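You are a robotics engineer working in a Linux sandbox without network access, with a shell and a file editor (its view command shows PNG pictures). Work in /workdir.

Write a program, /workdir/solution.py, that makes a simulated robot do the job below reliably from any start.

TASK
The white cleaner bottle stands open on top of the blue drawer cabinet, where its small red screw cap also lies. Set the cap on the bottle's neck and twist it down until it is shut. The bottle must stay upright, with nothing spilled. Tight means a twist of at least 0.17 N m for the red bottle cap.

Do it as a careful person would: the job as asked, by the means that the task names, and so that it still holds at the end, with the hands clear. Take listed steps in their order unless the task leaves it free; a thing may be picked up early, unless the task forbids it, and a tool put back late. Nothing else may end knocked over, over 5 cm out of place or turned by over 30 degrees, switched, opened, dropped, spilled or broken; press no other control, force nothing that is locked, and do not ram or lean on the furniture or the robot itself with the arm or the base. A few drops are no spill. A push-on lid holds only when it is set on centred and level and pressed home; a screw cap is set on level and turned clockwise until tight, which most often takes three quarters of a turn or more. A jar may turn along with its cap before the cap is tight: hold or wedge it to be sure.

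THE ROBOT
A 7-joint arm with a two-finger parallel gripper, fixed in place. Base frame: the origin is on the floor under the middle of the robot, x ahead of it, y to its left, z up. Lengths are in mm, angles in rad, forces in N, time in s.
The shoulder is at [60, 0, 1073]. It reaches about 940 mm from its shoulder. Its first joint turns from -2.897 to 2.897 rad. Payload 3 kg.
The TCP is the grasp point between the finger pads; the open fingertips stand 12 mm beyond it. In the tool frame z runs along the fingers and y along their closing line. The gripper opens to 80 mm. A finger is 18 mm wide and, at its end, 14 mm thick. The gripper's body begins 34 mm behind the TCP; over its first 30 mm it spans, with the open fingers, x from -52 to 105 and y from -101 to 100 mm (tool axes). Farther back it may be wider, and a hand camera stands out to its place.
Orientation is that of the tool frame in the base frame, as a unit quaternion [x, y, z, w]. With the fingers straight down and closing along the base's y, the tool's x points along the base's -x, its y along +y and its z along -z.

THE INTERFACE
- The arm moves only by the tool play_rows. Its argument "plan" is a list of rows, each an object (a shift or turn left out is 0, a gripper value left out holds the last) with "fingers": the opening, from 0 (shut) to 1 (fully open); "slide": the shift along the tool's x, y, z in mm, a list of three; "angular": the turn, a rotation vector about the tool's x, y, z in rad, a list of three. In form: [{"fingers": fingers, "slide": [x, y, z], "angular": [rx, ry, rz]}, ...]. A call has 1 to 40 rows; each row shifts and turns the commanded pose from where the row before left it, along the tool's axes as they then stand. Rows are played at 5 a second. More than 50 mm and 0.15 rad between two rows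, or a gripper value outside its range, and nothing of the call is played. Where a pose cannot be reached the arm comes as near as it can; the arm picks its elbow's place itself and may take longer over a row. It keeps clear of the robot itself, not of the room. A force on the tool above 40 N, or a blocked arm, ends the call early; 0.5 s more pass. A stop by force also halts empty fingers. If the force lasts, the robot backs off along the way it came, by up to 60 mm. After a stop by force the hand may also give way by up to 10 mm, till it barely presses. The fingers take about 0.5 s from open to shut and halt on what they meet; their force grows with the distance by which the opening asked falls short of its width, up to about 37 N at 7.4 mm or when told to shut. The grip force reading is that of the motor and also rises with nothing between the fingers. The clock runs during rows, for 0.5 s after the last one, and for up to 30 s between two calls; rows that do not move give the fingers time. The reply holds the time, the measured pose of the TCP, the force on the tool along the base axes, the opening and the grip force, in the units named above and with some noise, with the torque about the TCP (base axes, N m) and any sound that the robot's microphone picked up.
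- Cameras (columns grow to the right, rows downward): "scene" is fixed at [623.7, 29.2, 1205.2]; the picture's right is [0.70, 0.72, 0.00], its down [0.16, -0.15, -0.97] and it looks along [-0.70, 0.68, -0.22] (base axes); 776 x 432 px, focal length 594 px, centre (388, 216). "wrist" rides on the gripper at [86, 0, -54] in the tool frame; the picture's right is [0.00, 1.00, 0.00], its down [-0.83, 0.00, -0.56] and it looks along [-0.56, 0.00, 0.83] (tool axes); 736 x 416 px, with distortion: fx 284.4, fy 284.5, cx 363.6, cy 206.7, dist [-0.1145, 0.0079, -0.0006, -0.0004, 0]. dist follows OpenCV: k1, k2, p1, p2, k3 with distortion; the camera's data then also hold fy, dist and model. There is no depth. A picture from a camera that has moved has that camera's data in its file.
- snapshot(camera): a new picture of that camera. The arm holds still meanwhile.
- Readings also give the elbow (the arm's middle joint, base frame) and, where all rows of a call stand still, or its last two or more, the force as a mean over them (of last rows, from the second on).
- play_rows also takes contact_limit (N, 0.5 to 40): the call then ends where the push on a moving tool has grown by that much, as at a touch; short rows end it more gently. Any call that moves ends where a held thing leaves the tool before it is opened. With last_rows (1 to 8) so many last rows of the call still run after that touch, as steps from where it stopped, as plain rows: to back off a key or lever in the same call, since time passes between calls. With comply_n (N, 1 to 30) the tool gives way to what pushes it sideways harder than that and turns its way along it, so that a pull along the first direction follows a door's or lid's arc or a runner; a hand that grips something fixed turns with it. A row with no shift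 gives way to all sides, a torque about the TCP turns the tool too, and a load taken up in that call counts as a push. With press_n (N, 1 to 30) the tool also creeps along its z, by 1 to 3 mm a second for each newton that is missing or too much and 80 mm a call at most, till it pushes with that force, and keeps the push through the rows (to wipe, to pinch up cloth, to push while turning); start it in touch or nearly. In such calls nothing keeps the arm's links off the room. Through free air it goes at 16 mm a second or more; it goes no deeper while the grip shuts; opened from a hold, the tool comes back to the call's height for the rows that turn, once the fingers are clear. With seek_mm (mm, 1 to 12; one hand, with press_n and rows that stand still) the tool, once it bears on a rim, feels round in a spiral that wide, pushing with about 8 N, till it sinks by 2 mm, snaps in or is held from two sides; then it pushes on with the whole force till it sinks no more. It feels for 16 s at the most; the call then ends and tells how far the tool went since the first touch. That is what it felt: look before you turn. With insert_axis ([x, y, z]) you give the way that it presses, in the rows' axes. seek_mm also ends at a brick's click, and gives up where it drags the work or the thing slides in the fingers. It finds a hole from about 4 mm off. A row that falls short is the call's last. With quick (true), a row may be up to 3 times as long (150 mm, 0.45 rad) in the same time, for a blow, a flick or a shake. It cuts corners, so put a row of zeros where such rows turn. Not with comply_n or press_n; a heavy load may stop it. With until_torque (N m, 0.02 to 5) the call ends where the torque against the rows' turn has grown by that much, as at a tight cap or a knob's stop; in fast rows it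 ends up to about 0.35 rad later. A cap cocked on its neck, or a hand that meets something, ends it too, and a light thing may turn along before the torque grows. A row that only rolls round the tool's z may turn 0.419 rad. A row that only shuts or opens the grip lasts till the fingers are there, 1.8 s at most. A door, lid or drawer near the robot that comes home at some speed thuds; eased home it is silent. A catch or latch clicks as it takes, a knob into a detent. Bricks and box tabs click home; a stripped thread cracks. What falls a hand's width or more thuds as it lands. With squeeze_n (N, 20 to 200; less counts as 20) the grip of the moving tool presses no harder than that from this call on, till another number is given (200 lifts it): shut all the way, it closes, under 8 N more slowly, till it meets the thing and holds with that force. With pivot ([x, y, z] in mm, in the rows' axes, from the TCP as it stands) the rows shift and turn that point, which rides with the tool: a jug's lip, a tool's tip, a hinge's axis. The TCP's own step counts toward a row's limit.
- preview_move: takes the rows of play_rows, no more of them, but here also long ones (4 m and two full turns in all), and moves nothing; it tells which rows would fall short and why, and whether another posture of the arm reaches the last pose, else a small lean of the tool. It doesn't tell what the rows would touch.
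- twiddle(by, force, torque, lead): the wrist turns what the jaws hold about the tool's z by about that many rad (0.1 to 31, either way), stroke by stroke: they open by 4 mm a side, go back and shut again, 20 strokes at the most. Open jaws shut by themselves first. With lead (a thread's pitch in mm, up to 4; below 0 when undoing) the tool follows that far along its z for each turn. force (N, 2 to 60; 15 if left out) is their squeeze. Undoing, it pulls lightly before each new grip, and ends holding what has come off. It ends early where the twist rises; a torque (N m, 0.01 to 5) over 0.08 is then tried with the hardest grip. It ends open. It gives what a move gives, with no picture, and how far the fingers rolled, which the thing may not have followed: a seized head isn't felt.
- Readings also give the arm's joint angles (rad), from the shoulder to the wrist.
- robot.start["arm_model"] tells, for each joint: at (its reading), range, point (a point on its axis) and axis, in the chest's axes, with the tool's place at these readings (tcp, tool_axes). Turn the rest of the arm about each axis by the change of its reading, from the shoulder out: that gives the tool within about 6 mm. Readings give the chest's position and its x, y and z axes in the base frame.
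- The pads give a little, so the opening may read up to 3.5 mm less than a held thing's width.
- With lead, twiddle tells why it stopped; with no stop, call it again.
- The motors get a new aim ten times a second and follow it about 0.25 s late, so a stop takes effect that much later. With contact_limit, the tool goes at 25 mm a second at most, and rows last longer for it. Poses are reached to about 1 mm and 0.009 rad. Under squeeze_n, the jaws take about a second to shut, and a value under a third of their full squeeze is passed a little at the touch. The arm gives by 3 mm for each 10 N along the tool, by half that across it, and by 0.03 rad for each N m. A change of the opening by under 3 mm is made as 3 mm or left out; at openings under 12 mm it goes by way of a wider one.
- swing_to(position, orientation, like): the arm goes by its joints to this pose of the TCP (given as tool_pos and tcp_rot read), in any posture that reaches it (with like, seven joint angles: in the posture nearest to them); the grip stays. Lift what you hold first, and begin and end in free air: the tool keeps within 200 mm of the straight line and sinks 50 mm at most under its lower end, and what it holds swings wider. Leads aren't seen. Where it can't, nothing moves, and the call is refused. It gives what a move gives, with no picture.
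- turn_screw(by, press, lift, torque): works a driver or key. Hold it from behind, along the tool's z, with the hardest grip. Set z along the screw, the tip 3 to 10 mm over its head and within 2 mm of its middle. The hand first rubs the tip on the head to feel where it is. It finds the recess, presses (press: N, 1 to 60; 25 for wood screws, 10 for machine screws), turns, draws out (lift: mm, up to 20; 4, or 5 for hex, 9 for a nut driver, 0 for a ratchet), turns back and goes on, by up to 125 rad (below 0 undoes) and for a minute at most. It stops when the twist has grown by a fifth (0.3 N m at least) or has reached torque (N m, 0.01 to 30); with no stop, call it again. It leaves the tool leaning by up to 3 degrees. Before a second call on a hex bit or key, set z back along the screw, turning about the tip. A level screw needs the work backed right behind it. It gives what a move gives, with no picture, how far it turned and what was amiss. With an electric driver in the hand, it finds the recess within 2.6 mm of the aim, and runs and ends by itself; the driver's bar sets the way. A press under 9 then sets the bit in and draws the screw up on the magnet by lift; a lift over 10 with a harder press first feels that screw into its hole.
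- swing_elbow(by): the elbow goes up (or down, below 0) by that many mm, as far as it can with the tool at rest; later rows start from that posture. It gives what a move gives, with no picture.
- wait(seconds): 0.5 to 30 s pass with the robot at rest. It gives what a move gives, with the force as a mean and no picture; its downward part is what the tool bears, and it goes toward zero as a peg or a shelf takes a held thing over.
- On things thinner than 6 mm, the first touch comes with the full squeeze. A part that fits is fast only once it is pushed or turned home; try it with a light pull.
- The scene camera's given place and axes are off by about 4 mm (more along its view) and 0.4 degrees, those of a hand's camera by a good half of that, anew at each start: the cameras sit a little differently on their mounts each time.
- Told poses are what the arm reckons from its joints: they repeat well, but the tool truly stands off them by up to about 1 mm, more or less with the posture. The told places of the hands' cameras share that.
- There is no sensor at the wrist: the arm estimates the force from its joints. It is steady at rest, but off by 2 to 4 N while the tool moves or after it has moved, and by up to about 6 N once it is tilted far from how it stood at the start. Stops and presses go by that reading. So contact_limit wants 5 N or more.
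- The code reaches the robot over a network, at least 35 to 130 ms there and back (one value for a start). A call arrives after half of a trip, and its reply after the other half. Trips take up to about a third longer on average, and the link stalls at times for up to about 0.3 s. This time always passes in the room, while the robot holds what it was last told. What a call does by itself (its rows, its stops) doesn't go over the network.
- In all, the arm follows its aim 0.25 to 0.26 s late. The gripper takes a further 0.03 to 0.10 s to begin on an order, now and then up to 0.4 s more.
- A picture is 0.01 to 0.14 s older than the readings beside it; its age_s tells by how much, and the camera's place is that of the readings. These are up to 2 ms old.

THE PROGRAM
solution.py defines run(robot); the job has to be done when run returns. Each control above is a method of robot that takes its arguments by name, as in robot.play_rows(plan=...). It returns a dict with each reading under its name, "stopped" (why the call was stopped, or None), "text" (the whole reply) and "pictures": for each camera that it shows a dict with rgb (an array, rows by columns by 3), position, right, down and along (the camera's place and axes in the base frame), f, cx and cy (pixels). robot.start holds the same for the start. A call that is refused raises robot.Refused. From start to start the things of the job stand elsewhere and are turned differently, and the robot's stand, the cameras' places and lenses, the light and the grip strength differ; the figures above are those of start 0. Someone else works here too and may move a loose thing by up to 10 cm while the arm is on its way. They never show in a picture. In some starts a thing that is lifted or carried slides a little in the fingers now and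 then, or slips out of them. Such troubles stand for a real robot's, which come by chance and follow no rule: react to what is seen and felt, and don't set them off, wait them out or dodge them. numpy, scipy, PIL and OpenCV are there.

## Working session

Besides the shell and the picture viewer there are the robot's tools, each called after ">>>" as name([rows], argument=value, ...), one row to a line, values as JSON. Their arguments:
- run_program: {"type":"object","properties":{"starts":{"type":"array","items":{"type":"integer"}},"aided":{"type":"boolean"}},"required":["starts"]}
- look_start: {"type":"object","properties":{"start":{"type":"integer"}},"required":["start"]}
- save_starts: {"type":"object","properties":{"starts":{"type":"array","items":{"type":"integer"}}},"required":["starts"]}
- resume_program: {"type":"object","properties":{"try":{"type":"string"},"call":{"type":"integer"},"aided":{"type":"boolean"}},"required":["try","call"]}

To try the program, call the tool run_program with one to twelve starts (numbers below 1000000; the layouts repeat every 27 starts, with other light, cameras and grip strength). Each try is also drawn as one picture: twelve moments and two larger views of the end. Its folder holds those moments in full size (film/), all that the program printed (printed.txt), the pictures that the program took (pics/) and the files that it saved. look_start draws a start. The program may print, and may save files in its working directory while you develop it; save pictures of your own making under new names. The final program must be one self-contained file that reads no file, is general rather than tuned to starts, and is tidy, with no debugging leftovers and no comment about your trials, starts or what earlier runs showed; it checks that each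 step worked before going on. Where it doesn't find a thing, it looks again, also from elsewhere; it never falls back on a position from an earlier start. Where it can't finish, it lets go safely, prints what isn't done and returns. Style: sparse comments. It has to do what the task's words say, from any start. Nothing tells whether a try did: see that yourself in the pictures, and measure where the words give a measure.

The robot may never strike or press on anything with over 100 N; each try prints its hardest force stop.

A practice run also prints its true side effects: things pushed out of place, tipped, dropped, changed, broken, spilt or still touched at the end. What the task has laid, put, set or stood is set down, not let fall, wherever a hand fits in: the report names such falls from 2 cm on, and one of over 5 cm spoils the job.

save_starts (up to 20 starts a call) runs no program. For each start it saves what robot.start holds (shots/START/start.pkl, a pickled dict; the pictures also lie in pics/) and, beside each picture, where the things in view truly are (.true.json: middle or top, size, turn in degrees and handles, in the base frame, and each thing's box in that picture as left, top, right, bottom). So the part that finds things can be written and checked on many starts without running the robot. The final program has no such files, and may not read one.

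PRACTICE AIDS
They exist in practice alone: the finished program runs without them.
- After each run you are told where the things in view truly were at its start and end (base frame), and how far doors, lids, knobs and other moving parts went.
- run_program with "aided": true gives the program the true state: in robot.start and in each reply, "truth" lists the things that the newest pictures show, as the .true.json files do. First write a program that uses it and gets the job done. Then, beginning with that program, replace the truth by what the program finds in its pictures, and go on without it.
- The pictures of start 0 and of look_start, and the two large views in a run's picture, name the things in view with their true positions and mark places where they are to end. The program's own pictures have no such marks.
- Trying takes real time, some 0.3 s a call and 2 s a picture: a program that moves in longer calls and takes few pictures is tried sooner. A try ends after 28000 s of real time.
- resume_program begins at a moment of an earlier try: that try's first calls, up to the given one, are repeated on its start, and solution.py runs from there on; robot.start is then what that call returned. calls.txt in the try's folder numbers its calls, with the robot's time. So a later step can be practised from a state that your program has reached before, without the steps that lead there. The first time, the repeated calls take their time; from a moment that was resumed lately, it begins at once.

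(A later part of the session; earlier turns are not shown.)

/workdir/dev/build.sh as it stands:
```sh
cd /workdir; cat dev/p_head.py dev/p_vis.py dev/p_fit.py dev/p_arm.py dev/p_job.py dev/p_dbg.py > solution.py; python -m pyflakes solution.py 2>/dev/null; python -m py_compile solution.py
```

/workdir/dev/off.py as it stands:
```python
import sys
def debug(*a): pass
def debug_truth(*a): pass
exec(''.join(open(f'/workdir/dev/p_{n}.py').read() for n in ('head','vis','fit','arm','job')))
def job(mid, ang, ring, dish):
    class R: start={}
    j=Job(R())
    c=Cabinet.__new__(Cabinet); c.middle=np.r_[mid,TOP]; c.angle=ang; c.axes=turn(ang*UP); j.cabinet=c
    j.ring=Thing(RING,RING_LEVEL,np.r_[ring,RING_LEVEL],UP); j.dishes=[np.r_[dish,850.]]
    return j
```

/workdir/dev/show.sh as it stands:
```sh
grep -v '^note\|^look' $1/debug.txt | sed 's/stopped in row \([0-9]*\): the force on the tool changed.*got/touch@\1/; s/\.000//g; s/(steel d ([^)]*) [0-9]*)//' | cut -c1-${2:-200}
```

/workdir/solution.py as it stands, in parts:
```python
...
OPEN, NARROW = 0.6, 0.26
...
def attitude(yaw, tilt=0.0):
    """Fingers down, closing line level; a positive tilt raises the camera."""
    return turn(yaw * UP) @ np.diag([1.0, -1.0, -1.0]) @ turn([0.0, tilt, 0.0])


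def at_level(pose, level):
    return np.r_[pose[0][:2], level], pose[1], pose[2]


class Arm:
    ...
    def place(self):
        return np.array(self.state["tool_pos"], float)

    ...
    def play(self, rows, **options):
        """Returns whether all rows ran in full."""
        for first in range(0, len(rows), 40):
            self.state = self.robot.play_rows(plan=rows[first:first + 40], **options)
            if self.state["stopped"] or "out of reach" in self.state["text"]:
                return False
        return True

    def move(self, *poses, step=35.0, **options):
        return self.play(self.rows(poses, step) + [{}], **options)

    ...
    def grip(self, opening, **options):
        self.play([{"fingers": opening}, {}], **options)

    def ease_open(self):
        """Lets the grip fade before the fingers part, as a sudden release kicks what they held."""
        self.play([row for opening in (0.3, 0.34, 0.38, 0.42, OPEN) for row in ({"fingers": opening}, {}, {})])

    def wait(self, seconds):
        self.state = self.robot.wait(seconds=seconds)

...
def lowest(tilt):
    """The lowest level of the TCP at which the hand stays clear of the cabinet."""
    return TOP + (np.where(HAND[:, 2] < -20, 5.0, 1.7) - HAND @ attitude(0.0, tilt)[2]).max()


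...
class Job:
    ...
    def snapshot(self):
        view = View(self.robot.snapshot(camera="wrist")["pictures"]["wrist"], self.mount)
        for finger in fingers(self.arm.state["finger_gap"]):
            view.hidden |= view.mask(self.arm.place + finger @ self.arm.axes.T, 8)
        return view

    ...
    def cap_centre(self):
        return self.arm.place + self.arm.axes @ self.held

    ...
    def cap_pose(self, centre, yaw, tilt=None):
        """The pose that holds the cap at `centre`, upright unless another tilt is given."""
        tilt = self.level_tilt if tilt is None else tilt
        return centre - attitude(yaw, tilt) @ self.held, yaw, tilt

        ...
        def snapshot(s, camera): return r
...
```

View /workdir/runs/041_start351/film.png

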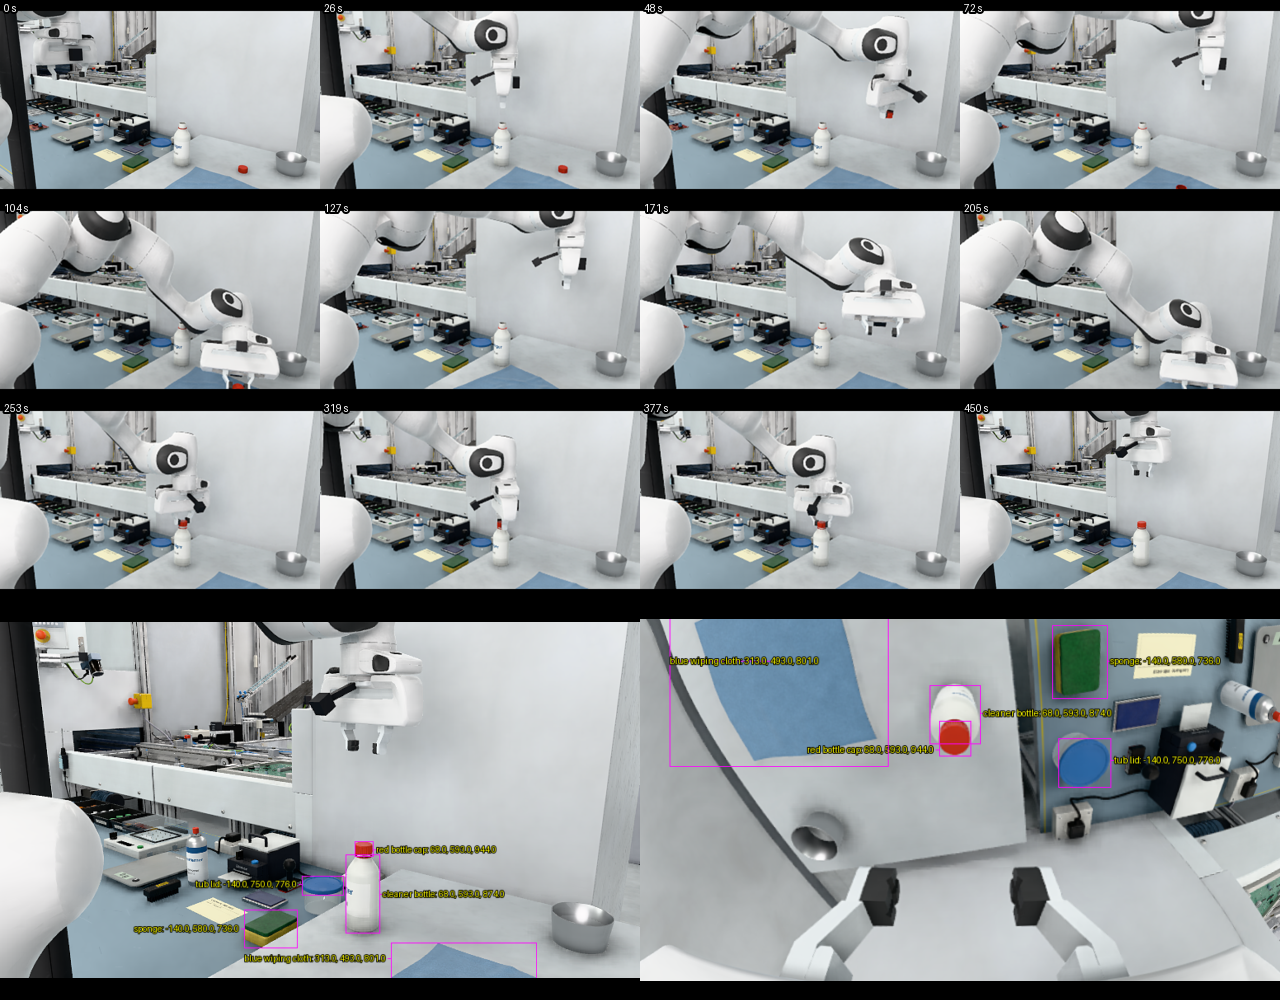

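```bash
cd /workdir && cat > dev/t_tiles.py <<'E'
import sys,glob,cv2,numpy as np
d=sys.argv[1]; t0,t1=map(float,sys.argv[2:4])
T={int(l.split()[0]):float(l.split()[1]) for l in open(d+'/calls.txt')}
tiles=[]
for f in sorted(glob.glob(d+'/pics/*_wrist.png')):
    n=int(f.split('/')[-1].split('_')[0]); t=T.get(n-1,0)
    if t0<=t<=t1:
        im=cv2.resize(cv2.imread(f),(490,277)); cv2.putText(im,f'{n} {t}',(5,20),0,0.7,(0,0,255),2); tiles.append(im)
tiles=tiles[:12]
while len(tiles)%3: tiles.append(0*tiles[0])
cv2.imwrite('/tmp/a.png',np.vstack([np.hstack(tiles[i:i+3]) for i in range(0,len(tiles),3)]))
E
python dev/t_tiles.py runs/041_start351 84 190
```

```text
(no output)
```

View /tmp/a.png

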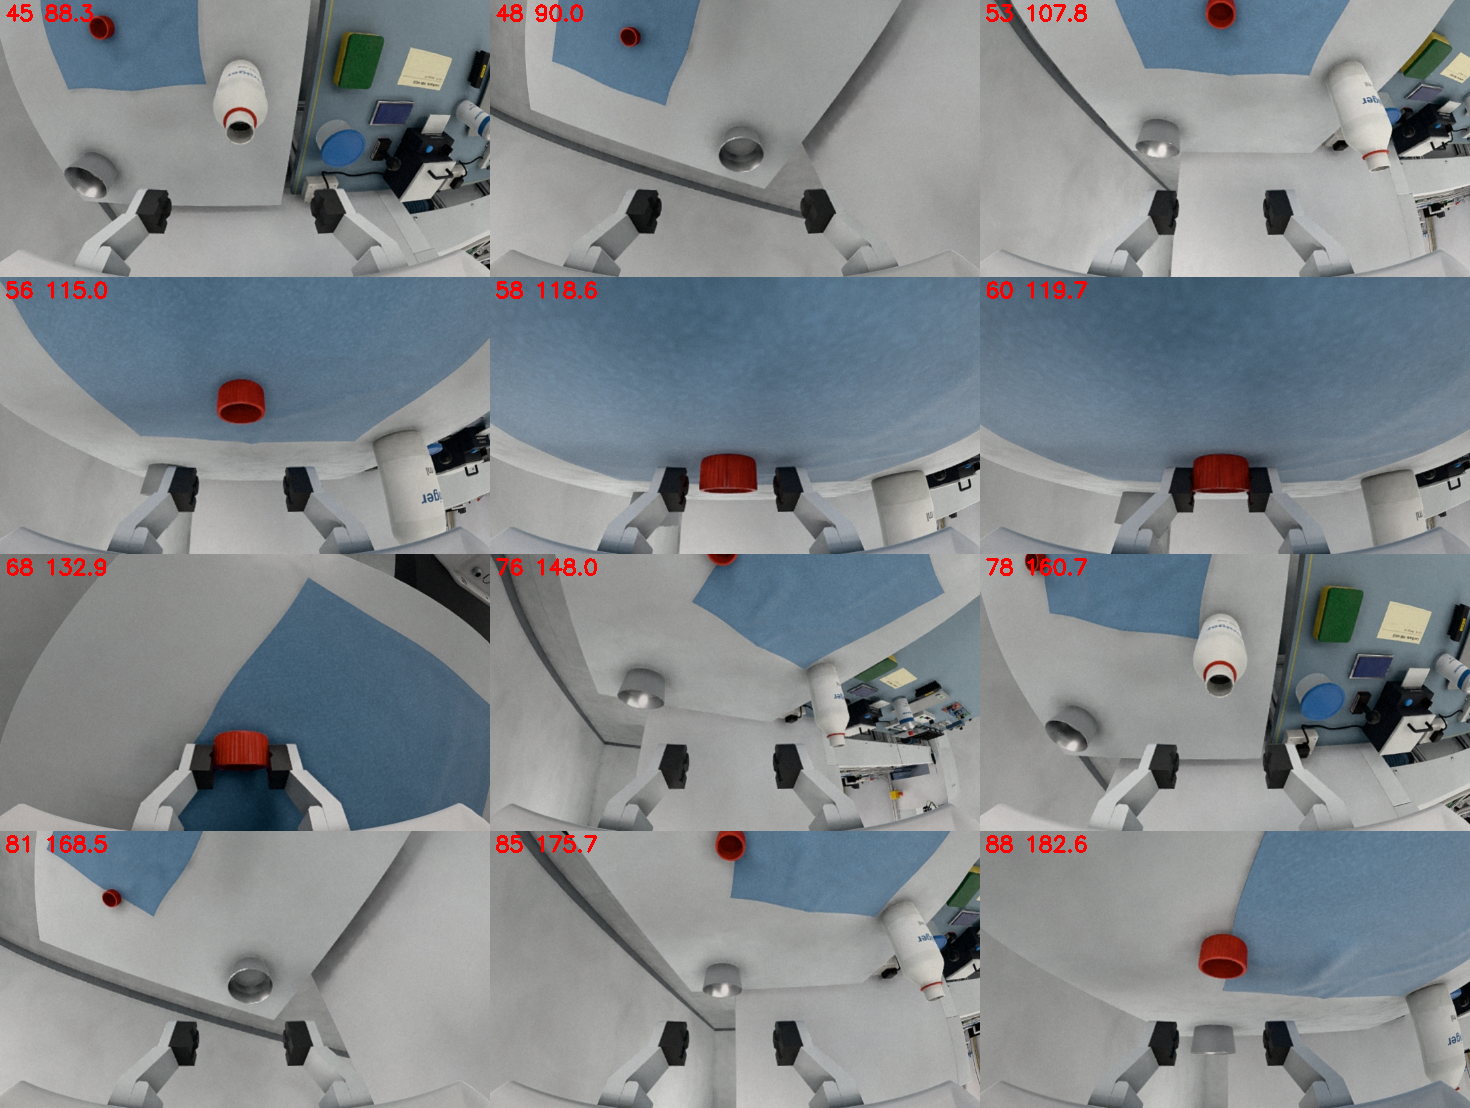

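```bash
cd /workdir && cat > dev/t_tiles.py <<'E'
import sys,glob,cv2,numpy as np
d=sys.argv[1]; t0,t1=map(float,sys.argv[2:4])
tiles=[]
for f in sorted(glob.glob(d+'/pics/*_wrist.png')):
    n=int(f.split('/')[-1].split('_')[0])
    if t0<=n<=t1:
        im=cv2.resize(cv2.imread(f),(490,277)); cv2.putText(im,f'{n}',(5,20),0,0.7,(0,0,255),2); tiles.append(im)
tiles=tiles[:9]
while len(tiles)%3: tiles.append(0*tiles[0])
cv2.imwrite('/tmp/a.png',np.vstack([np.hstack(tiles[i:i+3]) for i in range(0,len(tiles),3)]))
E
python dev/t_tiles.py runs/041_start351 89 140; awk '$2>140 && $2<190' runs/041_start351/calls.txt | tr '\n' ';'
```

```text
70 142.8 s play_rows;71 142.9 s snapshot;72 144.3 s play_rows;73 144.4 s snapshot;74 147.3 s play_rows;75 148.0 s preview_move;76 153.7 s play_rows;77 160.7 s play_rows;78 164.5 s play_rows;79 164.6 s snapshot;80 168.5 s play_rows;81 171.1 s play_rows;82 171.4 s preview_move;83 174.6 s play_rows;84 175.7 s play_rows;85 175.8 s snapshot;86 182.5 s play_rows;87 182.6 s snapshot;88 185.5 s play_rows;89 185.6 s snapshot;90 187.1 s play_rows;91 187.2 s snapshot;92 189.9 s play_rows;
```

View /tmp/a.png

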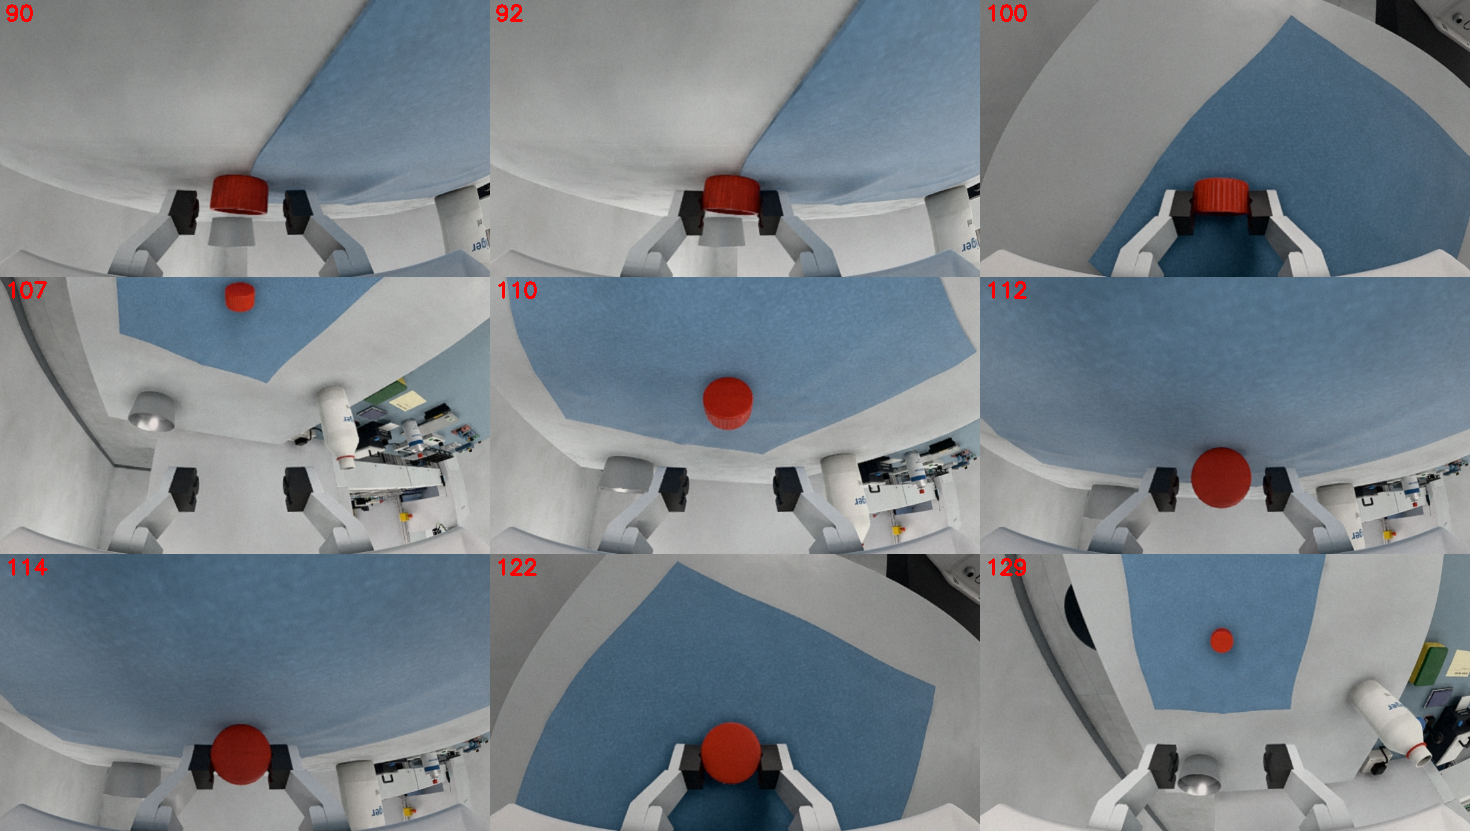

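```bash
cd /workdir && cat > dev/x_cloth.py <<'E'

def run(robot):
    job = Job(robot); arm = job.arm
    def show(tag):
        out = []
        for cam in ("wrist", "scene"):
            r = robot.snapshot(camera=cam)
            out += [t for t in r["truth"] if "cloth" in t["name"]]
        print(tag, arm.state["tool_pos"], arm.state["wrist_force"], out[0] if out else None)
    arm.wait(0.5); show("held")
    arm.move(at_level(arm.pose, arm.place[2] + 30), step=20.0); show("up30")
    arm.move(at_level(arm.pose, 1000), step=20.0); show("up")
    pose = (np.array([307.51, 493.92, 824.49]), 5.133, 0.873)
    arm.move(at_level(pose, 1000), step=20.0); show("over")
    arm.move(at_level(pose, 849.5), step=5.0, contact_limit=8); show("above")
    arm.move(at_level(pose, 820.5), step=2.0, contact_limit=6); show("down")
    arm.ease_open(); show("open")
    arm.move(at_level(arm.pose, 1000), step=20.0); show("up")
E
sh dev/build.sh; cat dev/x_cloth.py >> solution.py
```

```text
(no output)
```

>>> resume_program(try="041_start351", call=73, aided=true)

```text
start 351: the program ran to its end; ended at 174 s after 24 calls; force stops 0; side effects: cloth was pushed out of place; picture: runs/042_start351/film.png
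truly, at the start (base frame, mm): cleaner bottle middle [71.0, 594.0, 874.0], turned -27.0 degrees; sponge middle [-140.0, 580.0, 736.0]
truly, at the end (base frame, mm): cleaner bottle middle [71.0, 594.0, 874.0], turned -27.0 degrees; red bottle cap middle [425.0, 520.0, 815.0], turned -166.0 degrees; blue wiping cloth middle [195.0, 461.0, 801.0], its own corners [[46.0, 369.0, 801.0], [279.0, 313.0, 802.0], [337.0, 544.0, 801.0], [105.0, 604.0, 801.0]], 100% lying open; steel dish middle [381.0, 770.0, 825.0], turned 0.0 degrees
truly, parts that move: top cabinet drawer slides from 0 (shut) to 420 (open) mm: 0 at the start, 0 to 0 on the way, 0 at the end
4.0, 801.0]], 'lies_open': 1.0}
up30 [325.3, 466.2, 849.3] [-1.4, 2.6, 1.7] {'name': 'blue wiping cloth', 'centre': [196.0, 463.0, 801.0], 'corners': [[104.0, 604.0, 801.0], [48.0, 369.0, 801.0], [281.0, 316.0, 802.0], [337.0, 548.0, 801.0]], 'top_z': 804.0, 'own_corners': [[48.0, 369.0, 801.0], [281.0, 316.0, 802.0], [337.0, 548.0, 801.0], [104.0, 604.0, 801.0]], 'lies_open': 1.0}
up [325.5, 466.0, 1000.7] [2.0, 3.2, 0.6] {'name': 'blue wiping cloth', 'centre': [196.0, 463.0, 801.0], 'corners': [[104.0, 604.0, 801.0], [48.0, 369.0, 801.0], [281.0, 316.0, 802.0], [337.0, 548.0, 801.0]], 'top_z': 804.0, 'own_corners': [[48.0, 369.0, 801.0], [281.0, 316.0, 802.0], [337.0, 548.0, 801.0], [104.0, 604.0, 801.0]], 'lies_open': 1.0}
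over [307.0, 495.3, 999.1] [0.9, -0.5, 0.4] {'name': 'blue wiping cloth', 'centre': [196.0, 463.0, 801.0], 'corners': [[104.0, 604.0, 801.0], [48.0, 369.0, 801.0], [281.0, 316.0, 802.0], [337.0, 548.0, 801.0]], 'top_z': 804.0, 'own_corners': [[48.0, 369.0, 801.0], [281.0, 316.0, 802.0], [337.0, 548.0, 801.0], [104.0, 604.0, 801.0]], 'lies_open': 1.0}
above [307.1, 494.2, 850.3] [-0.8, 0.8, 1.5] {'name': 'blue wiping cloth', 'centre': [196.0, 463.0, 801.0], 'corners': [[104.0, 604.0, 801.0], [48.0, 369.0, 801.0], [281.0, 316.0, 802.0], [337.0, 548.0, 801.0]], 'top_z': 804.0, 'own_corners': [[48.0, 369.0, 801.0], [281.0, 316.0, 802.0], [337.0, 548.0, 801.0], [104.0, 604.0, 801.0]], 'lies_open': 1.0}
down [307.1, 494.1, 822.3] [0.5, -0.4, 6.9] {'name': 'blue wiping cloth', 'centre': [194.0, 461.0, 802.0], 'corners': [[106.0, 603.0, 801.0], [46.0, 369.0, 801.0], [279.0, 315.0, 802.0], [332.0, 530.0, 801.0]], 'top_z': 814.0, 'own_corners': [[46.0, 369.0, 801.0], [279.0, 315.0, 802.0], [332.0, 530.0, 801.0], [106.0, 603.0, 801.0]], 'lies_open': 1.0}
open [307.1, 494.3, 822.5] [1.1, 0.5, 2.4] {'name': 'blue wiping cloth', 'centre': [195.0, 461.0, 801.0], 'corners': [[106.0, 603.0, 801.0], [46.0, 369.0, 801.0], [279.0, 314.0, 802.0], [335.0, 537.0, 801.0]], 'top_z': 812.0, 'own_corners': [[46.0, 369.0, 801.0], [279.0, 314.0, 802.0], [335.0, 537.0, 801.0], [106.0, 603.0, 801.0]], 'lies_open': 1.0}
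up [306.3, 493.8, 998.0] [-0.3, -0.6, 1.8] {'name': 'blue wiping cloth', 'centre': [195.0, 461.0, 801.0], 'corners': [[105.0, 604.0, 801.0], [46.0, 369.0, 801.0], [279.0, 313.0, 802.0], [337.0, 544.0, 801.0]], 'top_z': 804.0, 'own_corners': [[46.0, 369.0, 801.0], [279.0, 313.0, 802.0], [337.0, 544.0, 801.0], [105.0, 604.0, 801.0]], 'lies_open': 1.0}
```

```bash
cd /workdir && for r in 020 021 022 023 024 025 026 027 028 029 033 034 037 038 040; do python dev/sum.py $r 2>/dev/null | grep -a 'LOST\|held thing' | cut -c1-210 | sed "s/^/$r /"; done; ls -d runs/0{2,3,4}*_start* | wc -l;  sh dev/show.sh runs/041_start348 200 | grep -v '^settle\|^press\|^hollow\|^dish' | awk '/^FLIPPED/{c++} c>=1' | cut -c1-170| head -64
```

```text
021 start24 G STOP( stopped in row 8: the held thing left the to) [C@43s>238,554 t172] LOST G LOST [C@117s>411,730 t180] G s t24 t25 t25 t25 t29 t28 t28 s t25 t25 t25 t24 t25 t25 t25 t25 t25 t25 t27 t27 t27 s [C@29
022 start7 G STOP( stopped in row 6: the held thing left the to) LOST G STOP( stopped in row 9: the held thing left the to) [C@74s>160,663 t0] LOST G s t25 t15 | | g.07/(2.60 g.25/(-.50 g.18/(-1.30 g.22/(.50 | The 
026 start15 G STOP( stopped in row 8: the held thing left the to) LOST G STOP( stopped in row 5: the held thing left the to) [C@73s>268,587 t178] LOST G Not done: there is no room to put the cap down
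026 start22 G t25 LOST P [C@84s>359,662 t0] G t24 t25 t24 t25 t25 t15 H [B@196s>68,769 t0] | | g.04/.05 (234) g.12/.05 (250) g.22/.24 (262) | g.18/.35 (263) | g.22/.20 (262) H | The cap is on the bottle and tight.
029 start15 G STOP( stopped in row 5: the held thing left the to) [C@37s>214,673 t0] LOST G w t24 t24 t23 t23 t24 t14 [B@181s>85,638 t0] | H | g.01/.33 (200) g.01/.35 (218) g.02/.25 (235) g.10/.31 (251) g.19/.62 (2
029 start24 G STOP( stopped in row 10: the held thing left the t) [C@43s>307,577 t0] LOST G t25 t16 H | | g.01/.65 (231) | g.09/.57 (247) g.22/.94 (260) g.19/.95 (262) g.24/1.37 (262) | The cap is on the bottle and
038 start339 newB newC G STOP( stopped in row 5: the held thing left the to) [C@47s>197,681 t2] LOST |? |? newB G t14 |? | | | g.03/.50 (228) g.07/.93 (245) g.22/.58 (259) g.23/.97 (262) g.25/.45 (263) | OK 0.25 N 
040 start320 G STOP( stopped in row 11: the held thing left the t) LOST |? |? G t15 | | g.02/.60 (232) g.09/.41 (248) g.28/.92 (263) g.19/.93 (263) g.21/1.07 (263) | OK 0.21 N m.
117
FLIPPED
TRUE rel 0 bottle -168 (337 383 874) 0 cap -18 (128 747 809) 180
PIC 62.100 ([302.8, 415.3, 1024.9] 4.184 0.004) 0.080 ((cleaner (337 383 874) 0)  (red bot (128 747 809) 180))
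inspect 0.457 ([-0.247, 0.086, 0.0] 0.180) None
inspect None None None
PIC 64.800 ([351.5, 644.9, 1090.2] 3.384 0.002) 0.766 ((cleaner (337 383 874) 0)  (red bot (128 747 809) 180))
PIC 69 ([351.7, 644.6, 1090.7] 5.192 -0) -0.962 ((cleaner (337 383 874) 0)  (red bot (128 747 809) 180))
NEW THING (15 16) [123.5, 748.15, 808.0] [0.0, 0.0, 1.0] 0.354 None
option 9.300 ([123.52, 748.17, 814.0] 3.728 0) 136
PIC 75 ([122.8, 748.1, 999.1] 3.726 0.004) 0.780 ((cleaner (337 383 874) 0) (red bot (128 747 809) 180) )
option -74.332 ([123.03, 745.41, 816.99] 3.724 -0.489) 63.775
PIC 79 ([123.0, 745.7, 1000.6] 3.728 -0.492) 1.054 ((cleaner (337 383 874) 0) (red bot (128 747 809) 180) )
PIC 85.900 ([123.0, 745.3, 863.5] 3.724 -0.486) 1.112 ((cleaner (337 383 874) 0) (red bot (128 747 809) 180) )
option 9.300 ([126.23, 747.46, 814.0] 3.724 0) 136
PIC 92.100 ([126.2, 747.2, 1000.0] 3.719 -0.001) 0.787 ((cleaner (337 383 874) 0) (red bot (128 747 809) 180) )
option -74.332 ([123.34, 745.6, 816.99] 3.724 -0.489) 63.773
PIC 96.100 ([123.6, 746.1, 1000.5] 3.732 -0.486) 1.033 ((cleaner (337 383 874) 0) (red bot (128 747 809) 180) )
PIC 103 ([123.4, 745.4, 863.4] 3.722 -0.491) 1.119 ((cleaner (337 383 874) 0) (red bot (128 747 809) 180) )
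PIC 105.900 ([124.0, 745.4, 819.3] 3.722 -0.491) 1.141 ((cleaner (337 383 874) 0) (red bot (128 747 809) 180) )
PIC 107.300 ([123.9, 745.4, 819.3] 3.722 -0.491) 1.141 ((cleaner (337 383 874) 0) (red bot (127 747 809) 180) )
held [2.06, 0.44, 10.86] 0.607 ([0.304, -0.439, -0.162] 0.736) 28.300
option -0.948 ([345.81, 645.91, 821.39] 5.782 0.873) 29.040
STOP 126.800 [346.0, 645.3, 824.8] touch@13 () (1.592 1.021 -0.363 1.286 -0.564 1.204 -0.991)
put [354.56, 640.7, 819.74] [0.861, -0.465, -0.206] touch@13
TRUE rel 269 bottle -168 (337 383 874) 0 cap 73 (356 640 816) 104
option -11.687 ([357.65, 639.02, 821.62] 5.788 -0.489) 14.944
PIC 137.700 ([357.7, 639.9, 1000.8] 5.784 -0.488) -1.827 ((cleaner (337 383 874) 0) (red bot (387 636 808) 180) )
PIC 142.400 ([304.1, 415.5, 1025.6] 4.187 0.006) 0.030 ((cleaner (337 383 874) 0)  (red bot (387 636 808) 180))
inspect 0.399 ([-0.099, 0.199, 0.0] 0.102) (5.393 1.022)
inspect None None None
PIC 145.200 ([350.6, 644.8, 1091.2] 3.390 -0.002) 0.829 ((cleaner (337 383 874) 0) (red bot (387 636 808) 180) )
NEW THING (15 16) [385.57, 637.16, 808.0] [0.0, 0.0, 1.0] 0.347 None
option -74.132 ([388.98, 636.61, 816.99] 6.140 -0.489) 27.067
PIC 153.500 ([388.8, 635.7, 1001.1] 6.141 -0.486) -2.037 ((cleaner (337 383 874) 0) (red bot (387 636 808) 180) )
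PIC 160.300 ([387.1, 636.3, 862.0] 6.143 -0.496) -2.126 ((cleaner (337 383 874) 0) (red bot (387 636 808) 180) )
PIC 163.400 ([389.1, 637.0, 816.6] 6.141 -0.488) -2.142 ((cleaner (337 383 874) 0) (red bot (387 636 808) 180) )
PIC 165 ([389.2, 636.8, 816.7] 6.141 -0.488) -2.140 ((cleaner (337 383 874) 0) (red bot (387 637 808) 180) )
held [-0.077, -0.406, 9.041] 0.920 ([0.943, 0.406, -0.5] 0.707) 28.800
STOP 166.500 [388.6, 636.7, 886.4] stopped in row 4: the held thing left the tool; the commanded pose is now the measured one () (0.817 0.887 0.257 1.232 0.255 1.257 -2.1
option -0.646 ([199.02, 692.7, 823.67] 6.004 0.873) 44.558
put [204.91, 690.84, 814.85] [0.939, -0.271, -0.212] None
TRUE rel 531 bottle -168 (337 383 874) 0 cap 171 (387 638 808) 180
option -17.081 ([208.29, 689.86, 821.62] 6.002 -0.489) 54.028
PIC 195.600 ([208.1, 689.7, 1000.0] 5.997 -0.482) -1.728 ((cleaner (337 383 874) 0) )
PIC 200.600 ([304.5, 416.5, 1024.6] 4.186 0.002) -0.002 ((cleaner (337 383 874) 0)  (red bot (387 638 808) 180))
inspect 0.400 ([-0.018, 0.009, 0.0] 0.107) None
inspect None None None
PIC 203.300 ([350.1, 644.5, 1090.2] 3.390 0.004) 0.883 ((cleaner (337 383 874) 0) (red bot (387 638 808) 180) )
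NEW THING (15 16) [385.85, 638.9, 808.0] [0.0, 0.0, 1.0] 0.414 None
option -74.132 ([389.3, 638.41, 816.99] 6.141 -0.489) 28.061
PIC 211.900 ([390.2, 638.6, 1000.3] 6.140 -0.484) -1.963 ((cleaner (337 383 874) 0) (red bot (387 638 808) 180) )
PIC 218.800 ([388.7, 638.2, 860.7] 6.140 -0.484) -2.030 ((cleaner (337 383 874) 0) (red bot (387 638 808) 180) )
PIC 221.800 ([388.8, 638.5, 816.6] 6.140 -0.492) -2.056 ((cleaner (337 383 874) 0) (red bot (387 638 808) 180) )
PIC 223.400 ([389.0, 638.5, 816.8] 6.140 -0.492) -2.056 ((cleaner (337 383 874) 0) (red bot (387 639 809) 180) )
held [0.366, -0.305, 8.928] 0.823 ([-1.046, 0.305, 0.561] 0.769) 28.600
option -0.971 ([199.27, 692.62, 825.44] 6.004 0.873) 46.183
put [206.36, 690.62, 814.67] [0.941, -0.268, -0.206] None
TRUE rel 540 bottle -168 (337 383 874) 0 cap 162 (206 690 816) 102
option -17.075 ([209.75, 689.66, 821.62] 6.006 -0.489) 52.973
PIC 253.200 ([209.6, 689.2, 1000.1] 6.009 -0.485) -1.669 ((cleaner (337 383 874) 0) (red bot (203 693 816) 90) )
NEW THING (15 16) [200.31, 694.08, 815.0] [0.971, -0.238, -0.0] 0.214 [206.36, 690.62, 815.0]
option -17.047 ([203.72, 693.24, 821.61] 6.043 -0.489) 57.230
PIC 255.800 ([204.6, 692.7, 1000.3] 6.039 -0.495) -1.689 ((cleaner (337 383 874) 0) (red bot (203 693 816) 90) )
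PIC 262.400 ([204.2, 693.3, 868.4] 6.049 -0.486) -1.754 ((cleaner (337 383 874) 0) (red bot (203 693 816) 90) )
```

```bash
cd /workdir && awk '$2>105 && $2<112' runs/041_start348/calls.txt; cat > dev/x_cage.py <<'E'

def run(robot):
    job = Job(robot); arm = job.arm
    def show(tag):
        r = robot.snapshot(camera="wrist")
        c = [(t["centre"], t["tilt"]) for t in r["truth"] if "cap" in t["name"]]
        print(tag, arm.state["tool_pos"], round(arm.pose[2], 2), arm.state["wrist_force"][2], arm.state["finger_gap"], c)
    arm.wait(0.5)
    job.held = np.array([2.0, 0, 10.8]); job.level_tilt = -0.489 + np.pi
    arm.move(at_level(arm.pose, 1000), step=20.0)
    yaw = 5.782
    pose = job.cap_pose(np.array([354.0, 641, 816.3]), yaw, 0.873)
    arm.move(at_level(pose, 1000), step=20.0)
    arm.move(at_level(pose, pose[0][2] + 25), step=5.0, contact_limit=8); show("above")
    arm.move(at_level(pose, 817), step=2.0, contact_limit=6); show("down")
    for o in (0.3, 0.34, 0.38, 0.42, OPEN):
        arm.play([{"fingers": o}, {}, {}]); show(o)
    arm.wait(2.0); show("wait")
    centre = np.r_[job.cap_centre()[:2], 815.0]
    poses = [(centre - 7.5 * attitude(yaw, t)[:, 2], yaw, t) for t in np.linspace(0.873, -0.489, 12)]
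    poses = [at_level(p, max(p[0][2], lowest(p[2]))) for p in poses]
    arm.move(*poses[1:6]); show("mid")
    arm.move(*poses[6:]); show("back")
    arm.grip(0.0); show("grip")
E
sh dev/build.sh; cat dev/x_cage.py >> solution.py; python - <<'E'
import sys; sys.path.insert(0,'/workdir/dev')
from off import *
print([(round(t,2),round(lowest(t),1)) for t in np.linspace(0.98,-0.489,13)])
E
```

```text
60 105.9 s play_rows
61 105.9 s snapshot
62 107.3 s play_rows
63 107.4 s snapshot
64 110.2 s play_rows
65 110.5 s preview_move
[(np.float64(0.98), np.float64(825.1)), (np.float64(0.86), np.float64(817.1)), (np.float64(0.74), np.float64(817.3)), (np.float64(0.61), np.float64(817.3)), (np.float64(0.49), np.float64(817.0)), (np.float64(0.37), np.float64(816.5)), (np.float64(0.25), np.float64(815.8)), (np.float64(0.12), np.float64(814.8)), (np.float64(0.0), np.float64(813.7)), (np.float64(-0.12), np.float64(814.8)), (np.float64(-0.24), np.float64(815.8)), (np.float64(-0.37), np.float64(816.5)), (np.float64(-0.49), np.float64(817.0))]
```

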